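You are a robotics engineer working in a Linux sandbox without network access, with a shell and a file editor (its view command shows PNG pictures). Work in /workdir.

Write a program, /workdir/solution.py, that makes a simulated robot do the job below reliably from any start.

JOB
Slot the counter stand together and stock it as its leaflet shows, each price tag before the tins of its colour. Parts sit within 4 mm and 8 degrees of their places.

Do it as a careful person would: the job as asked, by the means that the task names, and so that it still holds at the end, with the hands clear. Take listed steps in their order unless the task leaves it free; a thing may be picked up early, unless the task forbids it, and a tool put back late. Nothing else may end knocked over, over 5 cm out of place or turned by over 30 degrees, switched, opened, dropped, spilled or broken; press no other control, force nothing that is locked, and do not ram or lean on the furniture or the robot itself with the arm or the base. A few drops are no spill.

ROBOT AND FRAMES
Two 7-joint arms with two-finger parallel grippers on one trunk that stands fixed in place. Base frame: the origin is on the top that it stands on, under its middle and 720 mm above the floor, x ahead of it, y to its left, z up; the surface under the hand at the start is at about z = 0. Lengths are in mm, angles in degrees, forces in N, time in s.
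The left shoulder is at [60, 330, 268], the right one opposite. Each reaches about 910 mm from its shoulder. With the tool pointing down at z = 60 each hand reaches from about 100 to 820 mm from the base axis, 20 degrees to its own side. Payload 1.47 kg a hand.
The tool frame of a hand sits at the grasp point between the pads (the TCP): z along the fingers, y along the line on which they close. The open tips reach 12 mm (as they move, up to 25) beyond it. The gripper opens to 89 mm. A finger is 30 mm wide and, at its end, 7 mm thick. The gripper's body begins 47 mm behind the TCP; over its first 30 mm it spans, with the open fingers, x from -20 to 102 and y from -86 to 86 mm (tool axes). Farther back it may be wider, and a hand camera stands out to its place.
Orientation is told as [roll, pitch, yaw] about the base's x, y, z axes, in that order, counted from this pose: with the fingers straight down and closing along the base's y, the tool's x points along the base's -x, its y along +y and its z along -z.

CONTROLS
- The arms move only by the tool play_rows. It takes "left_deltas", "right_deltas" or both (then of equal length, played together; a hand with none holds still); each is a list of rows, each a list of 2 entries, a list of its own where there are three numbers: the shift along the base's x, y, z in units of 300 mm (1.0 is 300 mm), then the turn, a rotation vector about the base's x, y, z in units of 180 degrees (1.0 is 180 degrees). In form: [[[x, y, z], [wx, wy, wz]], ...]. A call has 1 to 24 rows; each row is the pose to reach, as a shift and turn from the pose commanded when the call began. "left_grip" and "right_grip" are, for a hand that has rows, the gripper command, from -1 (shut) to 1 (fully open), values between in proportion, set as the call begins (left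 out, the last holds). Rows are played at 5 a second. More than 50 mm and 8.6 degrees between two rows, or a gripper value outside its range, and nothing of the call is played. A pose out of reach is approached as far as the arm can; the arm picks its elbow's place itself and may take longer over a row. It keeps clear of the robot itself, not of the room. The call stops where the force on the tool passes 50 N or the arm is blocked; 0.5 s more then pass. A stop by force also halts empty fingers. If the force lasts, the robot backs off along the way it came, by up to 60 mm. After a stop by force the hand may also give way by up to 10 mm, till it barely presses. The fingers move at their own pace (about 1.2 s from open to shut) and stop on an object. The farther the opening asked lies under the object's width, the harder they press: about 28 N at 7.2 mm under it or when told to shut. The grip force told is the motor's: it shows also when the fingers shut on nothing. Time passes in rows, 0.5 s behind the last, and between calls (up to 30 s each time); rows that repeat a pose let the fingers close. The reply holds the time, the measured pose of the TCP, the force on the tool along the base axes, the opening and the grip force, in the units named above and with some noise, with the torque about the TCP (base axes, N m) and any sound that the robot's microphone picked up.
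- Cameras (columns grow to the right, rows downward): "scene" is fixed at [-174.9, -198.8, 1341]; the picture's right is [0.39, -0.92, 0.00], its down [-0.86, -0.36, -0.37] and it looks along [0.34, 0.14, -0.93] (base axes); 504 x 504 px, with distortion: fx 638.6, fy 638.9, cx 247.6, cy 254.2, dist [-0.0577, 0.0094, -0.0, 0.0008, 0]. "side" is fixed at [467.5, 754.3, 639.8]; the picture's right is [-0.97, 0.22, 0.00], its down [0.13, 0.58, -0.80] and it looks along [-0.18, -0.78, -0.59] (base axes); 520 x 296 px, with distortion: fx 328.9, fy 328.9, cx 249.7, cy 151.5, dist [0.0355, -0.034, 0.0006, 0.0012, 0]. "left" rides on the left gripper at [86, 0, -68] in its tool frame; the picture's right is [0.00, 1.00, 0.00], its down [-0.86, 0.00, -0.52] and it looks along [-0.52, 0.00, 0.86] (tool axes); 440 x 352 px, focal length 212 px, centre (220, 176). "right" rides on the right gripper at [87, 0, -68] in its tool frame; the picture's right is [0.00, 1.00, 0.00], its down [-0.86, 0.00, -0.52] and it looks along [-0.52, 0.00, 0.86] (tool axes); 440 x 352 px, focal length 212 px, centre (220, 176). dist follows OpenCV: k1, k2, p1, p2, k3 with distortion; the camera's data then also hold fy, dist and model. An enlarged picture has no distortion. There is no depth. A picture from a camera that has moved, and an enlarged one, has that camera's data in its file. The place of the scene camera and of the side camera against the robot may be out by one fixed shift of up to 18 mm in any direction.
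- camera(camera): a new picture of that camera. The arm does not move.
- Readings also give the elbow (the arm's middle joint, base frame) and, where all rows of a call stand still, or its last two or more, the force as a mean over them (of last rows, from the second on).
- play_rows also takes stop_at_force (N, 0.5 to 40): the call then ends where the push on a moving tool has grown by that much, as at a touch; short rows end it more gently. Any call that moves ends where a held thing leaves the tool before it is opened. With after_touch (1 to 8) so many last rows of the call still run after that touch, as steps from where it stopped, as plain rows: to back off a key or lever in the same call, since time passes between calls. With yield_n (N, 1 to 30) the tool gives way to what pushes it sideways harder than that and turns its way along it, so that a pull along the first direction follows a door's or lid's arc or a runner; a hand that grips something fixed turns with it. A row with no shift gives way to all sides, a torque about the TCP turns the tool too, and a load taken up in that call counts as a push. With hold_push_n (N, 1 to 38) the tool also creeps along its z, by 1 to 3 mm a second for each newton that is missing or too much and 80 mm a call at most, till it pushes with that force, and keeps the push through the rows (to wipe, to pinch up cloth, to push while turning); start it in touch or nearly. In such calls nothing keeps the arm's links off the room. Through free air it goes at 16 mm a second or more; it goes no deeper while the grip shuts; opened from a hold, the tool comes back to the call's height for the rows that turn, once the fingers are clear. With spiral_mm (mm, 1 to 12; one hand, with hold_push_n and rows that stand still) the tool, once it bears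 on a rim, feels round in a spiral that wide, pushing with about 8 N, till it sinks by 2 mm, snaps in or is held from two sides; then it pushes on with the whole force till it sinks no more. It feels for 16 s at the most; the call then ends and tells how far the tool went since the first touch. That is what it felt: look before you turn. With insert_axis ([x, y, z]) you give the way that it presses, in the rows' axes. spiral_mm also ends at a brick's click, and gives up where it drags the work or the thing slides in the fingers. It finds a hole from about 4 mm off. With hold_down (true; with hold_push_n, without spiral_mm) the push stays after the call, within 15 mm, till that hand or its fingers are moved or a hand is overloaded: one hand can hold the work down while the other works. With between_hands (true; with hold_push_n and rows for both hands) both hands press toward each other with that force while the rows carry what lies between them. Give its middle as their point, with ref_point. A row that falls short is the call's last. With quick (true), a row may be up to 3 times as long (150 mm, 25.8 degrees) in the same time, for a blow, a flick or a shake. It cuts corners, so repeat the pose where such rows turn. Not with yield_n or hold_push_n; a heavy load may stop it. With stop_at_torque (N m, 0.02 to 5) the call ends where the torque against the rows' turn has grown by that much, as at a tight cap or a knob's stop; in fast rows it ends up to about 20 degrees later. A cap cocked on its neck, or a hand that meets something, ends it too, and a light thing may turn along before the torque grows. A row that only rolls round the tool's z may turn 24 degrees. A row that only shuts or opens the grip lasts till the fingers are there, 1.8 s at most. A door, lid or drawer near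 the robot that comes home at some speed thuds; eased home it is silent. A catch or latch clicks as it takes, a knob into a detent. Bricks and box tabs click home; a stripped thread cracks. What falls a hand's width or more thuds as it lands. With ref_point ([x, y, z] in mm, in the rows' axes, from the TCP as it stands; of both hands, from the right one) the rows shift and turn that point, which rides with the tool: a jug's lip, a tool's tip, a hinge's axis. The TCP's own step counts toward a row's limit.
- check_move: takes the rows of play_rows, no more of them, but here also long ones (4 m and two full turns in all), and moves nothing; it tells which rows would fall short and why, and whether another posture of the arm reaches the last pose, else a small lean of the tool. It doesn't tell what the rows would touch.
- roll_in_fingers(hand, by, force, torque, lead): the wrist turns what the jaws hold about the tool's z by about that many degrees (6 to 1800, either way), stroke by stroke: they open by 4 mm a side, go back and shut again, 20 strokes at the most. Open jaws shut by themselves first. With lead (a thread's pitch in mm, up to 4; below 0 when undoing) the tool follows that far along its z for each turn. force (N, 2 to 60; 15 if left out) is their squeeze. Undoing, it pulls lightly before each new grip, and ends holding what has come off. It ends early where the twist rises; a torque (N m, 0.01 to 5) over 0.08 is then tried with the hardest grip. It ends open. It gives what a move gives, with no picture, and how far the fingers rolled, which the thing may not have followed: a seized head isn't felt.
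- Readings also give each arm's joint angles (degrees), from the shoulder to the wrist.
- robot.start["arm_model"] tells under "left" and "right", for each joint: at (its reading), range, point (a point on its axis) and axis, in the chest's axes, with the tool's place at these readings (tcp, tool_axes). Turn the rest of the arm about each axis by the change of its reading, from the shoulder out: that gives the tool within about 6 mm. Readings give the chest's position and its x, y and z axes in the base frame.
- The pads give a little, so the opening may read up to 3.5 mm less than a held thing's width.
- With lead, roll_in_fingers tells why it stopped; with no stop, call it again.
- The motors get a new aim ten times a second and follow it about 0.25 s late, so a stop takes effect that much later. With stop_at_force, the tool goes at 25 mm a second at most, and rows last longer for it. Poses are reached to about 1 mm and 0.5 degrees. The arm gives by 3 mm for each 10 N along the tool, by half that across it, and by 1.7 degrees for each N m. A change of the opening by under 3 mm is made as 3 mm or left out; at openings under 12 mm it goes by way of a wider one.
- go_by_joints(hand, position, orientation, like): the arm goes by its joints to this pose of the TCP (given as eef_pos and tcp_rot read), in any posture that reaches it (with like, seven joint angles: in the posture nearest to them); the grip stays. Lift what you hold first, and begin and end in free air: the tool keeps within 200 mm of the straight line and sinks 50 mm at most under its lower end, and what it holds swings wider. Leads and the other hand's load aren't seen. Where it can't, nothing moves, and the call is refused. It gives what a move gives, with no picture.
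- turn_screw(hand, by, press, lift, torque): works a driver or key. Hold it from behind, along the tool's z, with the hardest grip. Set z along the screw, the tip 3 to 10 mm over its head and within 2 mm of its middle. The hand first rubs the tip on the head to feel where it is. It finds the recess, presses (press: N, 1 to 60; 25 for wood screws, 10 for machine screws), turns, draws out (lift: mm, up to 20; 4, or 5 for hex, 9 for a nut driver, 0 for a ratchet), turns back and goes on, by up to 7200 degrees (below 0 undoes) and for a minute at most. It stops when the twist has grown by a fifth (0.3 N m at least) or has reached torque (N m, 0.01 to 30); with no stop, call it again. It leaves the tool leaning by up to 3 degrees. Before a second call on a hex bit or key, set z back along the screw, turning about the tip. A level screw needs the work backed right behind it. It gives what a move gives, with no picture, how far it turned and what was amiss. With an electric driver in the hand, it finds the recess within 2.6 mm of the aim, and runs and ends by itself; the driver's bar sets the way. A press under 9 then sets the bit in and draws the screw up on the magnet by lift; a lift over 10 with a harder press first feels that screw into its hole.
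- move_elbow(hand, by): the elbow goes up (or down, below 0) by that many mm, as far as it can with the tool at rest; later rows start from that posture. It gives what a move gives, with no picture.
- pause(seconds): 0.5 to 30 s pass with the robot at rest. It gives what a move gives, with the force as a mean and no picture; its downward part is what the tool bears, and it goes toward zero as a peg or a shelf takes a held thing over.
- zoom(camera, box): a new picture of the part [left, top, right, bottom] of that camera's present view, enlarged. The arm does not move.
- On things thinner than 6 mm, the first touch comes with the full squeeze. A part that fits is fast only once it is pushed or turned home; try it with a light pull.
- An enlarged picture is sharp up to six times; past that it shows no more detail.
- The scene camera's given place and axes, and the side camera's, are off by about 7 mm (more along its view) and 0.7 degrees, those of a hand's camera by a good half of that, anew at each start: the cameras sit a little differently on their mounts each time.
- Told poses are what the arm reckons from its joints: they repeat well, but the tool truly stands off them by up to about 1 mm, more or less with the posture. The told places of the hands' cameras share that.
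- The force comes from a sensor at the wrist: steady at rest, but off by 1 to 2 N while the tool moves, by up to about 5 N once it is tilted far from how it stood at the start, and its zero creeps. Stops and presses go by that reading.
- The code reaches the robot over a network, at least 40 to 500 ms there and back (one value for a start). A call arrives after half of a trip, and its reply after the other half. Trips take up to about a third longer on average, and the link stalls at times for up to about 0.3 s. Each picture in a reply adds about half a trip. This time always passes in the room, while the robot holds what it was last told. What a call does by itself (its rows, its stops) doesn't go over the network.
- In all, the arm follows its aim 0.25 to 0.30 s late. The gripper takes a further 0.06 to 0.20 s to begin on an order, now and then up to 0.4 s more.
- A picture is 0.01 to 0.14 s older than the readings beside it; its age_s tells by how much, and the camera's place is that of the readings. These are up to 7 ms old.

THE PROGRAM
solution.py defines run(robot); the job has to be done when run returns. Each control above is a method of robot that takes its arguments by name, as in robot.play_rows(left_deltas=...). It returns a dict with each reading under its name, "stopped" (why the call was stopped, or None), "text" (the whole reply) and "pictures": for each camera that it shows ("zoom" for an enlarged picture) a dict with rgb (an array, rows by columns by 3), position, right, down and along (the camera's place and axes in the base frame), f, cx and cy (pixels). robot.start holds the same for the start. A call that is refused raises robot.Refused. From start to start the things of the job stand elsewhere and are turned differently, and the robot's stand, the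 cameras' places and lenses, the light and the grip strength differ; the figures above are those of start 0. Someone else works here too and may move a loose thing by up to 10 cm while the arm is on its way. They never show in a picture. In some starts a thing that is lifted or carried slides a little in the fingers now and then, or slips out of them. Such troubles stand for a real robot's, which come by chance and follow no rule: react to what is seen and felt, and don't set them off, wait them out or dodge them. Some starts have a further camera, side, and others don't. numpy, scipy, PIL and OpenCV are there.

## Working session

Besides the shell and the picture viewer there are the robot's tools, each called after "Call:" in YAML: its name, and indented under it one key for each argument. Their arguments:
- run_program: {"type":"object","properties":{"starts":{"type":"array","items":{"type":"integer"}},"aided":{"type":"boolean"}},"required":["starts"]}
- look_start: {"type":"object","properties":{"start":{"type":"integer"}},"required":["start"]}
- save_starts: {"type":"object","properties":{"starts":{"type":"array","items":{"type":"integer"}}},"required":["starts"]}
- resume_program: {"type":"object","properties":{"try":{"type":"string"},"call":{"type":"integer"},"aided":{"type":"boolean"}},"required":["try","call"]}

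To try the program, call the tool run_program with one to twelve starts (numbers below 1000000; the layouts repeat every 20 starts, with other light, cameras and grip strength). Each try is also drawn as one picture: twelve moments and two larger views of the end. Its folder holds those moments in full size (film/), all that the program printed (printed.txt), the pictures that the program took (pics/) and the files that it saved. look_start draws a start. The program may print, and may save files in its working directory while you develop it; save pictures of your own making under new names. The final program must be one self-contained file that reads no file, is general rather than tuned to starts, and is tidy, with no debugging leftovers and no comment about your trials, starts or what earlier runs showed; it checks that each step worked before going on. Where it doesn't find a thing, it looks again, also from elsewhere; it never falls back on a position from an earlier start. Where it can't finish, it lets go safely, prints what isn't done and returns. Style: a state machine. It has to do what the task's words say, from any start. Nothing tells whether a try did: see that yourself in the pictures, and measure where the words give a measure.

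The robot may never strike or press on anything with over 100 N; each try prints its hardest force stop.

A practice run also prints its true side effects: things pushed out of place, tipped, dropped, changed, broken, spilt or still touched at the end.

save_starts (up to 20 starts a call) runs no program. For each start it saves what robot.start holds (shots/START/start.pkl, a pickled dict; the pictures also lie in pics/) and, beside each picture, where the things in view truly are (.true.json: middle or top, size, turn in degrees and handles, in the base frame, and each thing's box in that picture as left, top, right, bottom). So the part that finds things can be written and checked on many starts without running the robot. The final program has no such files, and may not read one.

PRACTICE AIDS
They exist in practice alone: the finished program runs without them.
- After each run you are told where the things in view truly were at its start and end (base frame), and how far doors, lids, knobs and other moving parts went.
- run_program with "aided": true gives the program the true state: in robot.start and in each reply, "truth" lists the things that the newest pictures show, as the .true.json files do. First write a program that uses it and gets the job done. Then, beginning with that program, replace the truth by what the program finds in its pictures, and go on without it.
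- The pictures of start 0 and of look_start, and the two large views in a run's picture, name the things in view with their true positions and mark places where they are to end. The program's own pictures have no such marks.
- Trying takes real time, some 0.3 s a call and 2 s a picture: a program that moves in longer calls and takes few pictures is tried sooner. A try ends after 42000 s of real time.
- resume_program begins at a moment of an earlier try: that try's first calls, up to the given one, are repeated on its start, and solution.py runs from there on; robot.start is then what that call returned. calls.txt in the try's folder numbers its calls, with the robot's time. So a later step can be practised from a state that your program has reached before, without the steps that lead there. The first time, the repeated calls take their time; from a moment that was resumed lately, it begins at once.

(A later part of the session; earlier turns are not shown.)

View /workdir/my/m.png

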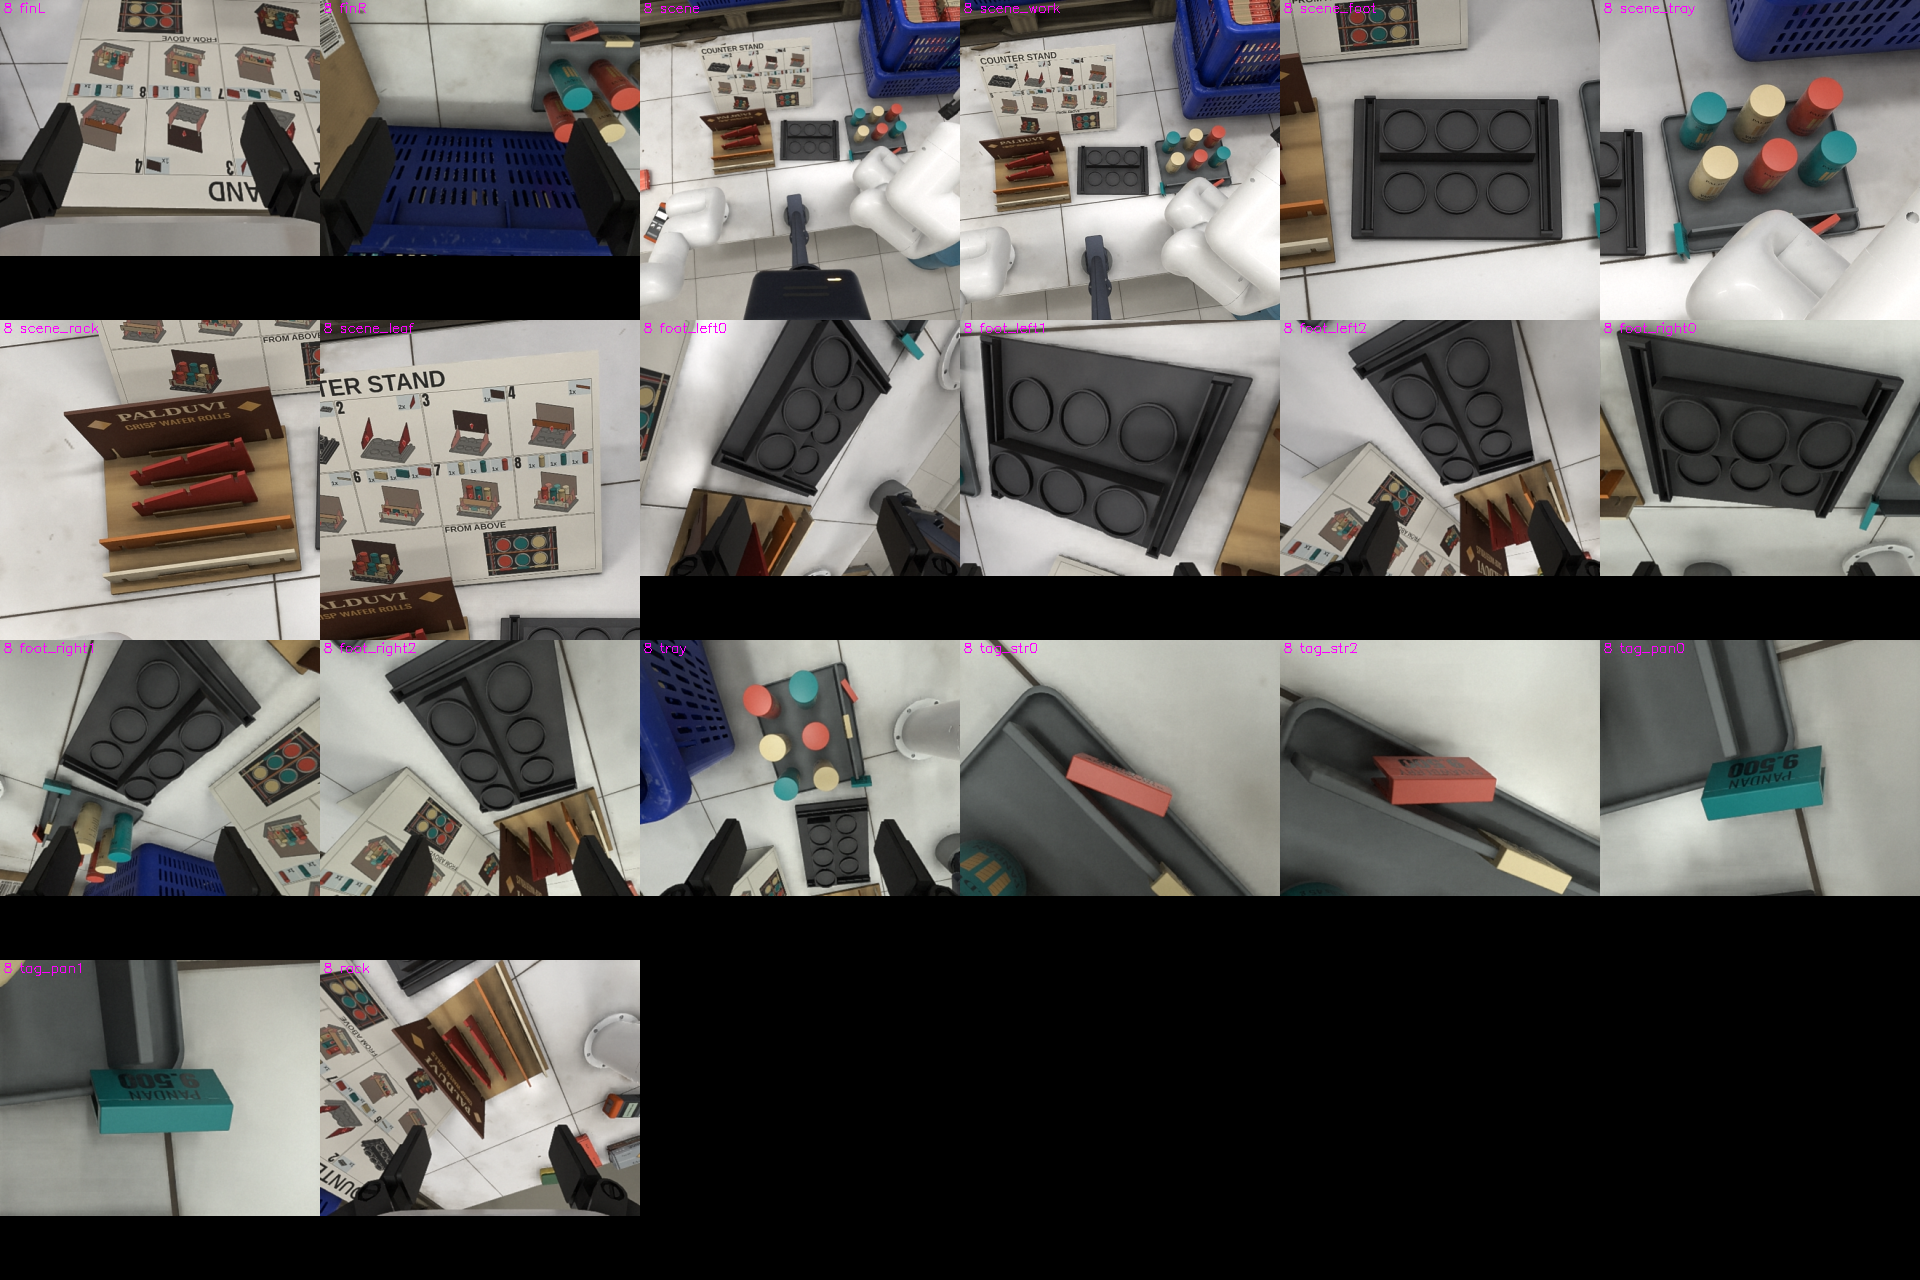

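Call:
run_program:
  starts: [28,11]
  aided: true

```text
start 28: the program ran to its end; ended at 110 s after 72 calls; force stops 0; side effects: none; picture: runs/008_start28/film.png
truly, at the start (base frame, mm): stand foot middle [306.0, -96.0, 27.0], turned -98.0 degrees; sloping side board middle [315.0, 190.0, 65.0], turned -90.0 degrees; sloping side board middle [359.0, 190.0, 65.0], turned -90.0 degrees; low front board middle [227.0, 190.0, 28.0], turned -90.0 degrees; middle board middle [271.0, 190.0, 32.0], turned -90.0 degrees; header board middle [403.0, 190.0, 86.0], turned -90.0 degrees; strawberry price tag middle [203.0, -442.0, 24.0], turned 114.0 degrees; strawberry wafer tin middle [287.0, -380.0, 52.0], turned -90.0 degrees; strawberry wafer tin middle [362.0, -456.0, 52.0], turned -90.0 degrees; pandan price tag middle [211.0, -256.0, 19.0], turned -6.0 degrees; pandan wafer tin middle [287.0, -456.0, 52.0], turned -90.0 degrees; pandan wafer tin middle [362.0, -304.0, 52.0], turned -90.0 degrees; vanilla price tag middle [220.0, -380.0, 26.0], turned -90.0 degrees; vanilla wafer tin middle [287.0, -304.0, 52.0], turned -90.0 degrees; vanilla wafer tin middle [362.0, -380.0, 52.0], turned -90.0 degrees; strawberry wafer multipack middle [501.0, -506.0, 257.0], turned 87.0 degrees
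truly, at the end (base frame, mm): stand foot middle [306.0, -96.0, 27.0], turned -98.0 degrees; sloping side board middle [315.0, 190.0, 65.0], turned -90.0 degrees; sloping side board middle [359.0, 190.0, 65.0], turned -90.0 degrees; low front board middle [227.0, 190.0, 28.0], turned -90.0 degrees; middle board middle [271.0, 190.0, 32.0], turned -90.0 degrees; header board middle [403.0, 190.0, 86.0], turned -90.0 degrees; strawberry price tag middle [203.0, -442.0, 24.0], turned 114.0 degrees; strawberry wafer tin middle [287.0, -380.0, 52.0], turned -90.0 degrees; strawberry wafer tin middle [362.0, -456.0, 52.0], turned -90.0 degrees; pandan price tag middle [211.0, -256.0, 19.0], turned -6.0 degrees; pandan wafer tin middle [287.0, -456.0, 52.0], turned -90.0 degrees; pandan wafer tin middle [362.0, -304.0, 52.0], turned -90.0 degrees; vanilla price tag middle [220.0, -380.0, 26.0], turned -90.0 degrees; vanilla wafer tin middle [287.0, -304.0, 52.0], turned -90.0 degrees; vanilla wafer tin middle [362.0, -380.0, 52.0], turned -90.0 degrees; board rack middle [315.0, 190.0, 13.0], turned -90.0 degrees
truly, parts that move: cardboard liner flap turns from 0 (shut) to 93 (open) degrees: 93 at the start, 93 to 93 on the way, 93 at the end
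elbow {'hand': 'right', 'by': 39.79194116732401} [23.1, -44.6, 15.3, 161.5, 22.3, 50.2, 142.4] 54.8
CHECK left hand would fall short: row 7, 8 (row 7: the arm would meet the other arm; short by 6.0 mm and 1.0 degrees; no clear posture reaches the last pose from here; it does with the tool turned by [-13.0, 23.0, -14.0] degrees about the base axes) 8 [ 206. -376.  164.] [ 244.5 -358.4  182.9] [ 36.3  17.4  22.9  93.3 -13.5  49.1 -90. ] [ 52.8  35.6  27.7  89.8 -30.7  32.1 -97.8] [-17.6 -45.7  -5.8 105.1  -4.7 120.3 150.8] None
SETBACK the left arm fell short of its way [  78.   35.    0.   90.   -3.   26. -118.]
elbow {'hand': 'right', 'by': 14.670962898754624} [30.4, -39.1, 14.9, 159.6, 1.1, 71.2, 145.5] 90.9
CHECK left hand would fall short: row 2, 3 (row 2: the arm would meet the other arm; short by 33.0 mm and 3.0 degrees; no clear posture reaches the last pose from here; it does with the tool turned by [-13.0, -7.0, -4.0] degrees about the base axes) 3 [ 166. -207.  159.] [ 227.9 -186.3  189. ] [ 32.8   7.4  44.6 119.6 -43.9  48.1 -37.1] [ 35.7  10.4  45.6 120.3 -48.2  46.  -34.1] [ -1.1 -47.1 -10.6 104.5  -9.4 121.7 144.7] None
SETBACK the left arm fell short of its way [ 85.  10.   0. 122. -41.  37. -38.]

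start 11: the program ran to its end; ended at 92 s after 61 calls; force stops 0; side effects: none; picture: runs/008_start11/film.png
truly, at the start (base frame, mm): stand foot middle [322.0, 2.0, 27.0], turned 92.0 degrees; sloping side board middle [266.0, 329.0, 65.0], turned -93.0 degrees; sloping side board middle [310.0, 326.0, 65.0], turned -93.0 degrees; low front board middle [179.0, 334.0, 28.0], turned -93.0 degrees; middle board middle [223.0, 331.0, 32.0], turned -93.0 degrees; header board middle [354.0, 324.0, 86.0], turned -93.0 degrees; strawberry price tag middle [165.0, -358.0, 26.0], turned -89.0 degrees; strawberry wafer tin middle [230.0, -281.0, 52.0], turned -89.0 degrees; strawberry wafer tin middle [307.0, -355.0, 52.0], turned -89.0 degrees; pandan price tag middle [146.0, -138.0, 10.0], turned -128.0 degrees; pandan wafer tin middle [232.0, -357.0, 52.0], turned -89.0 degrees; pandan wafer tin middle [303.0, -203.0, 52.0], turned -89.0 degrees; vanilla price tag middle [163.0, -282.0, 26.0], turned -89.0 degrees; vanilla wafer tin middle [228.0, -205.0, 52.0], turned -89.0 degrees; vanilla wafer tin middle [305.0, -279.0, 52.0], turned -89.0 degrees; strawberry wafer multipack middle [454.0, -404.0, 257.0], turned 86.0 degrees
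truly, at the end (base frame, mm): stand foot middle [322.0, 2.0, 27.0], turned 92.0 degrees; sloping side board middle [266.0, 329.0, 65.0], turned -93.0 degrees; sloping side board middle [310.0, 326.0, 65.0], turned -93.0 degrees; low front board middle [179.0, 334.0, 28.0], turned -93.0 degrees; middle board middle [223.0, 331.0, 32.0], turned -93.0 degrees; header board middle [354.0, 324.0, 86.0], turned -93.0 degrees; strawberry price tag middle [165.0, -358.0, 26.0], turned -89.0 degrees; strawberry wafer tin middle [230.0, -281.0, 52.0], turned -89.0 degrees; strawberry wafer tin middle [307.0, -355.0, 52.0], turned -89.0 degrees; pandan price tag middle [146.0, -138.0, 10.0], turned -128.0 degrees; pandan wafer tin middle [232.0, -357.0, 52.0], turned -89.0 degrees; pandan wafer tin middle [303.0, -203.0, 52.0], turned -89.0 degrees; vanilla price tag middle [163.0, -282.0, 26.0], turned -89.0 degrees; vanilla wafer tin middle [228.0, -205.0, 52.0], turned -89.0 degrees; vanilla wafer tin middle [305.0, -279.0, 52.0], turned -89.0 degrees; left full carton flap middle [184.0, -705.0, 402.0], turned to 243.0 degrees (shut 0.0, open 190.0)
truly, parts that move: left full carton flap turns from 0 (shut) to 190 (open) degrees: 243 at the start, 243 to 243 on the way, 243 at the end
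elbow {'hand': 'right', 'by': 26.305392899952153} [-7.6, -46.6, -8.8, 104.9, -7.5, 121.2, -121.4] 10.4
elbow {'hand': 'right', 'by': 123.1598337221368} [-77.1, -10.9, 116.9, 113.8, 19.8, 74.3, 31.6] 36.5
elbow {'hand': 'right', 'by': 17.28561974704894} [-96.6, 33.9, 159.6, 159.5, -42.2, 38.9, 154.6] 50.7
elbow {'hand': 'right', 'by': 19.405392899952176} [-168.7, 49.2, 166.0, 104.1, -12.5, 123.6, 170.1] 60.6
CHECK left hand would fall short: row 6 (row 6: the arm would meet the other arm; short by 17.0 mm and 9.0 degrees; no clear posture reaches the last pose from here; it does with the tool turned by [-28.0, -7.0, -8.0] degrees about the base axes) 6 [ 149. -204.  150.] [ 162.6 -196.6  146.7] [  22.4   10.4   45.5  121.7    9.3   52.9 -103.1] [ 58.   42.6  34.1  74.5 -21.8  94.  -70.4] [-168.6   49.2  166.   104.1  -12.6  123.7  170.1] None
SETBACK the left arm fell short of its way [ 85.  43.   0.  68.  -9.  97. -76.]
elbow {'hand': 'left', 'by': 30.637888885247435} [85.7, -71.7, 4.3, 152.4, -23.2, 111.5, 53.7] 91.4
```

```bash
cd /workdir && ls -la . src dev runs && cat src/10_geometry.py src/20_models.py
```

```text
.:
total 72
drwxr-xr-x  9 agent agent  4096 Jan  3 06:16 .
drwxr-xr-x 22 root  root   4096 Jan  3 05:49 ..
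drwxr-xr-x  2 agent agent  4096 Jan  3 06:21 dev
drwxr-xr-x  2 agent agent  4096 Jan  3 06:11 my
drwxr-xr-x  2 agent agent  4096 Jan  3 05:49 pics
drwxr-xr-x 10 agent agent  4096 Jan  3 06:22 runs
drwxr-xr-x 22 agent agent  4096 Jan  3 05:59 shots
-rw-r--r--  1 agent agent 35996 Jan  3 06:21 solution.py
drwxr-xr-x  2 agent agent  4096 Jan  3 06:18 src
drwxr-xr-x  3 agent agent  4096 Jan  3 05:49 start0

dev:
total 32
drwxr-xr-x 2 agent agent 4096 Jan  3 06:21 .
drwxr-xr-x 9 agent agent 4096 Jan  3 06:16 ..
-rw-r--r-- 1 agent agent 5038 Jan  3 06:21 collect.py
-rw-r--r-- 1 agent agent  577 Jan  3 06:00 mont.py
-rw-r--r-- 1 agent agent 2428 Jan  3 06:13 rect.py
-rw-r--r-- 1 agent agent  502 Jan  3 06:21 showdata.py
-rw-r--r-- 1 agent agent 2180 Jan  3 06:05 xbase.py

runs:
total 40
drwxr-xr-x 10 agent agent 4096 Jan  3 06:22 .
drwxr-xr-x  9 agent agent 4096 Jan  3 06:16 ..
drwxr-xr-x  4 agent agent 4096 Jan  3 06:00 002_start0
drwxr-xr-x  4 agent agent 4096 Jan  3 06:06 003_start0
drwxr-xr-x  4 agent agent 4096 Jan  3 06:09 004_start0
drwxr-xr-x  4 agent agent 4096 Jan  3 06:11 005_start0
drwxr-xr-x  4 agent agent 4096 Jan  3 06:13 006_start0
drwxr-xr-x  4 agent agent 4096 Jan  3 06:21 007_start8
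drwxr-xr-x  4 agent agent 4096 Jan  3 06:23 008_start11
drwxr-xr-x  4 agent agent 4096 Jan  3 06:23 008_start28

src:
total 44
drwxr-xr-x 2 agent agent  4096 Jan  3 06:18 .
drwxr-xr-x 9 agent agent  4096 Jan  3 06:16 ..
-rw-r--r-- 1 agent agent  8030 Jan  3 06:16 10_geometry.py
-rw-r--r-- 1 agent agent  6498 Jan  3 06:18 20_models.py
-rw-r--r-- 1 agent agent  5827 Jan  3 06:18 30_kinematics.py
-rw-r--r-- 1 agent agent 10603 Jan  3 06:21 50_arm.py
"""Slot the counter stand together and stock it as its leaflet shows.

The program keeps a 3-D model of the table top, which it fits to the edges and
colours in its pictures, and plans every grip and arm move against that model.
A state machine (class Job, at the end) takes the parts in the leaflet's order.
Lengths are in mm, angles in degrees, forces in N; poses are 4 x 4 matrices.
"""
import itertools
from functools import cached_property, lru_cache

import cv2
import numpy as np
from scipy.spatial import ConvexHull
from scipy.spatial.transform import Rotation

# ---------------------------------------------------------------- geometry

X, Y, Z = np.eye(3)


def pose_of(shift=(0, 0, 0), turn=(0, 0, 0)):
    """Pose(s) from shift(s) and rotation vector(s)."""
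    shift, turn = np.broadcast_arrays(np.asarray(shift, float), np.asarray(turn, float))
    pose = np.zeros(shift.shape[:-1] + (4, 4))
    axes = Rotation.from_rotvec(turn.reshape(-1, 3).copy(), degrees=True).as_matrix()
    pose[..., :3, :3] = axes.reshape(shift.shape[:-1] + (3, 3))
    pose[..., :3, 3] = shift
    pose[..., 3, 3] = 1
    return pose


def frame(origin, y_axis, z_axis):
    """Pose with the given z axis, and its y axis as near as can be to the given one."""
    z_axis = unit(z_axis)
    x_axis = unit(np.cross(y_axis, z_axis))
    pose = np.eye(4)
    pose[:3] = np.column_stack([x_axis, np.cross(z_axis, x_axis), z_axis, origin])
    return pose


def turn_of(pose):
    return Rotation.from_matrix(pose[..., :3, :3]).as_rotvec(degrees=True)


def heading(pose):
    return np.degrees(np.arctan2(pose[1, 0], pose[0, 0]))


def moved(pose, shift):
    """The pose shifted along the base's axes."""
    return pose_of(shift) @ pose


def apart(first, second):
    """Distance and angle between two poses."""
    step = inv(first) @ second
    return norm(step[..., :3, 3]), norm(turn_of(step))


def apply(pose, points):
    """Points carried by one pose, or by each of many."""
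    return np.asarray(points) @ np.swapaxes(pose[..., :3, :3], -1, -2) + (
        pose[:3, 3] if pose.ndim == 2 else pose[..., None, :3, 3])


def inv(pose):
    return np.linalg.inv(pose)


def norm(vectors):
    return np.linalg.norm(vectors, axis=-1)


def unit(vectors):
    return np.asarray(vectors) / np.maximum(norm(vectors), 1e-9)[..., None]


def angle(first, second):
    return np.degrees(np.arccos(np.clip(np.sum(unit(first) * unit(second), -1), -1, 1)))


def grid(*values):
    """All combinations of the values, one to a row."""
    return np.stack(np.meshgrid(*values, indexing="ij"), -1).reshape(-1, len(values)).astype(float)


def span(reach, step):
    """Values from -reach to reach, with 0 among them."""
    count = int(np.ceil(reach / step))
    return np.linspace(-reach, reach, 2 * count + 1)


class Solid:
    """A convex piece of a shape, given by its corners."""

    def __init__(self, corners):
        self.corners = np.asarray(corners, float)
        self.planes = np.unique(ConvexHull(self.corners).equations.round(5) + 0.0, axis=0)

    def heights(self, points):
        return points @ self.planes[:, :3].T + self.planes[:, 3]

    def distance(self, points):
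        over = self.heights(points)
        return norm(np.maximum(over, 0)) + np.minimum(over.max(-1), 0)

    def lines(self):
        on = np.abs(self.heights(self.corners)) < 0.02
        return [self.corners[[i, j]] for i, j in itertools.combinations(range(len(on)), 2)
                if (on[i] & on[j]).sum() >= 2]

    def hides(self, eye, points, grown):
        """Whether the solid, grown by so much, lies between the eye and each point."""
        start, end = self.heights(eye) - grown, self.heights(points) - grown
        with np.errstate(divide="ignore", invalid="ignore"):
            crossing = start / (start - end)
        enter = np.where(start > 0, crossing, 0).max(-1)
        leave = np.where(end > 0, crossing, 1).min(-1)
        return (enter < leave) & ~((start > 0) & (end > 0)).any(-1)

    def skin(self, step):
        """Points spread over the faces, with their normals."""
        points, normals = [], []
        for plane, height in zip(self.planes, self.heights(self.corners).T):
            ring = self.corners[np.abs(height) < 0.02]
            side = ring[1:][np.argmin(norm(ring[1:] - ring[0]))] - ring[0]
            face = frame(ring[0], side, plane[:3])
            flat = apply(inv(face), ring)
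            low, size = flat.min(0), np.ptp(flat, axis=0)
            counts = np.maximum(np.round(size / step), 1)
            spots = apply(face, low + size * (grid(*map(np.arange, counts)) + 0.5) / counts)
            spots = spots[self.heights(spots).max(-1) < 0.05]
            points.append(spots)
            normals.append(np.tile(plane[:3], (len(spots), 1)))
        return np.vstack(points), np.vstack(normals)


class Drum(Solid):
    """An upright cylinder."""

    def __init__(self, radius, low, high, x=0, y=0):
        super().__init__(np.vstack([circle(x, y, z, radius, 20)[:-1] for z in (low, high)]))
        self.middle, self.half = np.array([x, y, (low + high) / 2]), [radius, (high - low) / 2]

    def distance(self, points):
        points = points - self.middle
        over = np.stack([norm(points[..., :2]), np.abs(points[..., 2])], -1) - self.half
        return norm(np.maximum(over, 0)) + np.minimum(over.max(-1), 0)


def box(xs, ys, zs):
    return Solid(grid(xs, ys, zs))


def slab(outline, ys):
    """A convex outline in x and z, drawn out along y."""
    return Solid([(x, y, z) for x, z in outline for y in ys])


def circle(x, y, z, radius, count=36):
    turns = np.linspace(0, 2 * np.pi, count + 1)
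    return np.column_stack([x + radius * np.cos(turns), y + radius * np.sin(turns), turns * 0 + z])


def dotted(lines, step):
    """Points along polylines, and the lines' directions there."""
    points, ways = [np.zeros((0, 3))], [np.zeros((0, 3))]
    for line in lines:
        line = np.asarray(line, float)
        for start, end in zip(line[:-1], line[1:]):
            count = int(norm(end - start) / step + 0.6)
            points.append(start + np.outer((np.arange(count) + 0.5) / max(count, 1), end - start))
            ways.append(np.tile(unit(end - start), (count, 1)))
    return np.vstack(points), np.vstack(ways)


class Shape:
    """Solids (for sight lines and clearance) and the edges that show in a picture."""

    def __init__(self, solids, lines=(), step=4.0):
        self.solids, self.step = solids, step
        self.dots, self.ways = dotted(lines, step)
        self.corners = np.vstack([solid.corners for solid in solids])
        self.low, self.high = self.corners.min(0), self.corners.max(0)

    def edges(self, eye):
        return self.dots, self.ways

    @cached_property
    def skin(self):
        points, normals = zip(*(solid.skin(2.5 * self.step) for solid in self.solids))
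        return np.vstack(points), np.vstack(normals)

    @cached_property
    def feelers(self):
        """Points that stand for the shape when its clearance is reckoned."""
        lines = [line for solid in self.solids for line in solid.lines()]
        return np.vstack([self.corners, dotted(lines, 2 * self.step)[0], self.skin[0]])

    def distance(self, points, within):
        """Distance of each point from the shape; only a lower bound beyond `within`."""
        distance = np.maximum(self.low - points, points - self.high).max(-1)
        near = distance < within
        if near.any():
            distance[near] = np.min([solid.distance(points[near]) for solid in self.solids], 0)
        return distance

    def hides(self, eye, points, grown):
        hidden = np.zeros(len(points), bool)
        rays = unit(points - eye)
        miss = norm(np.cross((self.low + self.high) / 2 - eye, rays))
        near = miss < norm(self.high - self.low) / 2 + grown + 1
        if near.any():
            hidden[near] = np.any([solid.hides(eye, points[near], grown)
                                   for solid in self.solids], 0)
        return hidden


# --------------------------------------------------------- shapes of things
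# Loose parts have their origin in their middle, the other things under it.
# x runs along a thing, y from its front to its back, z upward.

FLAVOURS = ("strawberry", "pandan", "vanilla")
PLATE_TOP, STEP_TOP, GROOVE_TOP, RING_HEIGHT = 10.0, 45.0, 24.0, 8.0
GROOVE_X, RING_X, RING_Y = 105.0, 62.0, 33.0
TIN_RADIUS, TIN_HEIGHT = 22.5, 95.0
TAG_HALF, TAG_BRIDGE = np.array([22.0, 5.0, 13.5]), 5.0
RACK_TOP, RACK_PITCH, TRAY_TOP, RAIL_Y, RAIL_TOP = 8.0, 44.0, 4.0, -75.0, 34.0
SLOT_HALF, MOUTH_HALF, MOUTH_DEPTH = 2.9, 4.9, 3.5
SIDE_SLOTS = {"front": (-66, -23.5), "middle": (0, 1), "header": (66, 29)}  # x, z of the floor
CROSS_BOARDS = {"front": (40, 18), "middle": (47, 22), "header": (155, 38)}  # height, slot depth


def drawn_out(outline, half):
    """The edges of an outline in x and z that is drawn out along y."""
    closed = outline + outline[:1]
    return ([[(x, y, z) for x, z in closed] for y in (-half, half)]
            + [[(x, -half, z), (x, half, z)] for x, z in outline])


def slot(x, floor, rim):
    """The outline of a slot with a chamfered mouth; rim(x) is the board's edge."""
    inward = MOUTH_DEPTH * np.sign(floor - rim(x))
    left, right = ([(x + side * MOUTH_HALF, rim(x + side * MOUTH_HALF)),
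                    (x + side * SLOT_HALF, rim(x + side * SLOT_HALF) + inward),
                    (x + side * SLOT_HALF, floor)] for side in (-1, 1))
    return left + right[::-1]


def side_rim(x):
    return 23 + 0.425 * x


def side_board():
    outline = [(80, side_rim(80)), (80, -57), (-80, -57), (-80, side_rim(-80))]
    slots = [point for x, floor in SIDE_SLOTS.values() for point in slot(x, floor, side_rim)]
    return Shape([slab(outline, (-2.5, 2.5))], drawn_out(outline + slots, 2.5), step=3)


def cross_board(height, depth):
    half = height / 2
    outline = [(125, -half), (125, half), (-125, half), (-125, -half)]
    slots = [point for x in (-GROOVE_X, GROOVE_X) for point in slot(x, depth - half, lambda _: -half)]
    return Shape([slab(outline, (-2.5, 2.5))], drawn_out(outline + slots, 2.5), step=3)


def tag_shape():
    length, width, height = TAG_HALF
    outline = [(width, height), (-width, height)] + slot(0, height - TAG_BRIDGE, lambda _: -height)
    lines = [np.array(line)[:, [1, 0, 2]] for line in drawn_out(outline, length)]
    solids = [box((-length, length), (-width, width), (height - TAG_BRIDGE, height))]
    solids += [box((-length, length), (side * SLOT_HALF, side * width), (-height, height))
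               for side in (-1, 1)]
    return Shape(solids, lines, step=1.6)


class TinShape(Shape):
    def __init__(self):
        half = TIN_HEIGHT / 2
        super().__init__([Drum(TIN_RADIUS, -half, half)],
                         [circle(0, 0, z, TIN_RADIUS, 48) for z in (-half, half)], step=3)

    def edges(self, eye):
        """Its rims, and the two lines where its wall turns away from the eye."""
        spread = np.arccos(min(TIN_RADIUS / max(norm(eye[:2]), 1e-6), 1))
        turns = np.arctan2(eye[1], eye[0]) + np.array([-spread, spread] if spread > 0.3 else [])
        dots, ways = dotted([[(TIN_RADIUS * np.cos(turn), TIN_RADIUS * np.sin(turn), z)
                              for z in (self.low[2], self.high[2])] for turn in turns], 4)
        return np.vstack([self.dots, dots]), np.vstack([self.ways, ways])


def foot_shape():
    blocks = [box((-124.6, 124.6), (-87.6, 87.6), (0.4, PLATE_TOP - 0.4)),
              box((-91, 91), (7, 60), (PLATE_TOP, STEP_TOP))]
    for x in (-GROOVE_X, GROOVE_X):
        for side in (-1, 1):
            blocks += [box((x + side * 4.9, x + side * 6.9), (-80.8, 80.8), (PLATE_TOP, GROOVE_TOP)),
                       box((x - 6.9, x + 6.9), (side * 82.8, side * 85.8), (PLATE_TOP, GROOVE_TOP))]
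    lines = [line for block in blocks for line in block.lines()]
    rings = []
    for x in (-RING_X, 0, RING_X):
        for y, floor in ((-RING_Y, PLATE_TOP), (RING_Y, STEP_TOP)):
            rings.append(Drum(26, floor, floor + RING_HEIGHT, x, y))
            lines += [circle(x, y, floor + RING_HEIGHT, 26), circle(x, y, floor + RING_HEIGHT, 24),
                      circle(x, y, floor, 26)]
    return Shape(blocks + rings, lines)


def rack_shape():
    plate = box((-130, 130), (-105, 105), (0, RACK_TOP))
    holders = [box((-60, 60), (row * RACK_PITCH - 7, row * RACK_PITCH + 7), (RACK_TOP, 22))
               for row in range(-2, 3)]
    return Shape([plate] + holders, plate.lines(), step=5)


def tray_shape():
    rail = box((-114, 114), (RAIL_Y - 2.5, RAIL_Y + 2.5), (TRAY_TOP, RAIL_TOP))
    solids, lines = [box((-119, 119), (-99, 99), (0, TRAY_TOP)), rail], rail.lines()
    for side in (-1, 1):
        solids += [box((side * 115, side * 120), (-100, 100), (2, 10)),
                   box((-120, 120), (side * 95, side * 100), (2, 10))]
        for z in (2, 9):
            lines += [[(side * 120, -85, z), (side * 120, 85, z)],
                      [(-105, side * 100, z), (105, side * 100, z)]]
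    return Shape(solids, lines, step=5)


FOOT, RACK, TRAY = foot_shape(), rack_shape(), tray_shape()
SIDE, TAG, TIN = side_board(), tag_shape(), TinShape()
CROSS = {name: cross_board(*size) for name, size in CROSS_BOARDS.items()}
LEAFLET = Shape([Solid([(x, y, z) for x in (-215, 215) for y, z in
                        ((-5, 0), (145, 270), (160, 270), (200, 0))])])
# The stack of crates and the carton beside it, from the stack's corner nearest to the stand.
STORES = Shape([box((0, 650), (0, 450), (200, 490)), box((20, 650), (15, 450), (0, 200)),
                box((425, 800), (-380, 0), (0, 460))])
POLE = Shape([box((-95, 72), (-26, 26), (0, 145)), Drum(48, 0, 60),
              box((-55, 5), (-22, 22), (145, 800)), box((-130, 90), (-90, 90), (740, 1000))])


class Body:
    """A thing in the model."""

    def __init__(self, name, shape, colour=None, pose=None):
        self.name, self.shape, self.colour, self.pose = name, shape, colour, pose
        self.seat = None  # its pose on the stand's foot, once it is built in

    @property
    def place(self):
        return self.pose[:3, 3]

    @property
    def corners(self):
        return apply(self.pose, self.shape.corners)

    def distance(self, points, within=60):
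        return self.shape.distance(apply(inv(self.pose), points), within)

    def hides(self, eye, points, grown):
        back = inv(self.pose)
        return self.shape.hides(apply(back, eye), apply(back, points), grown)
```

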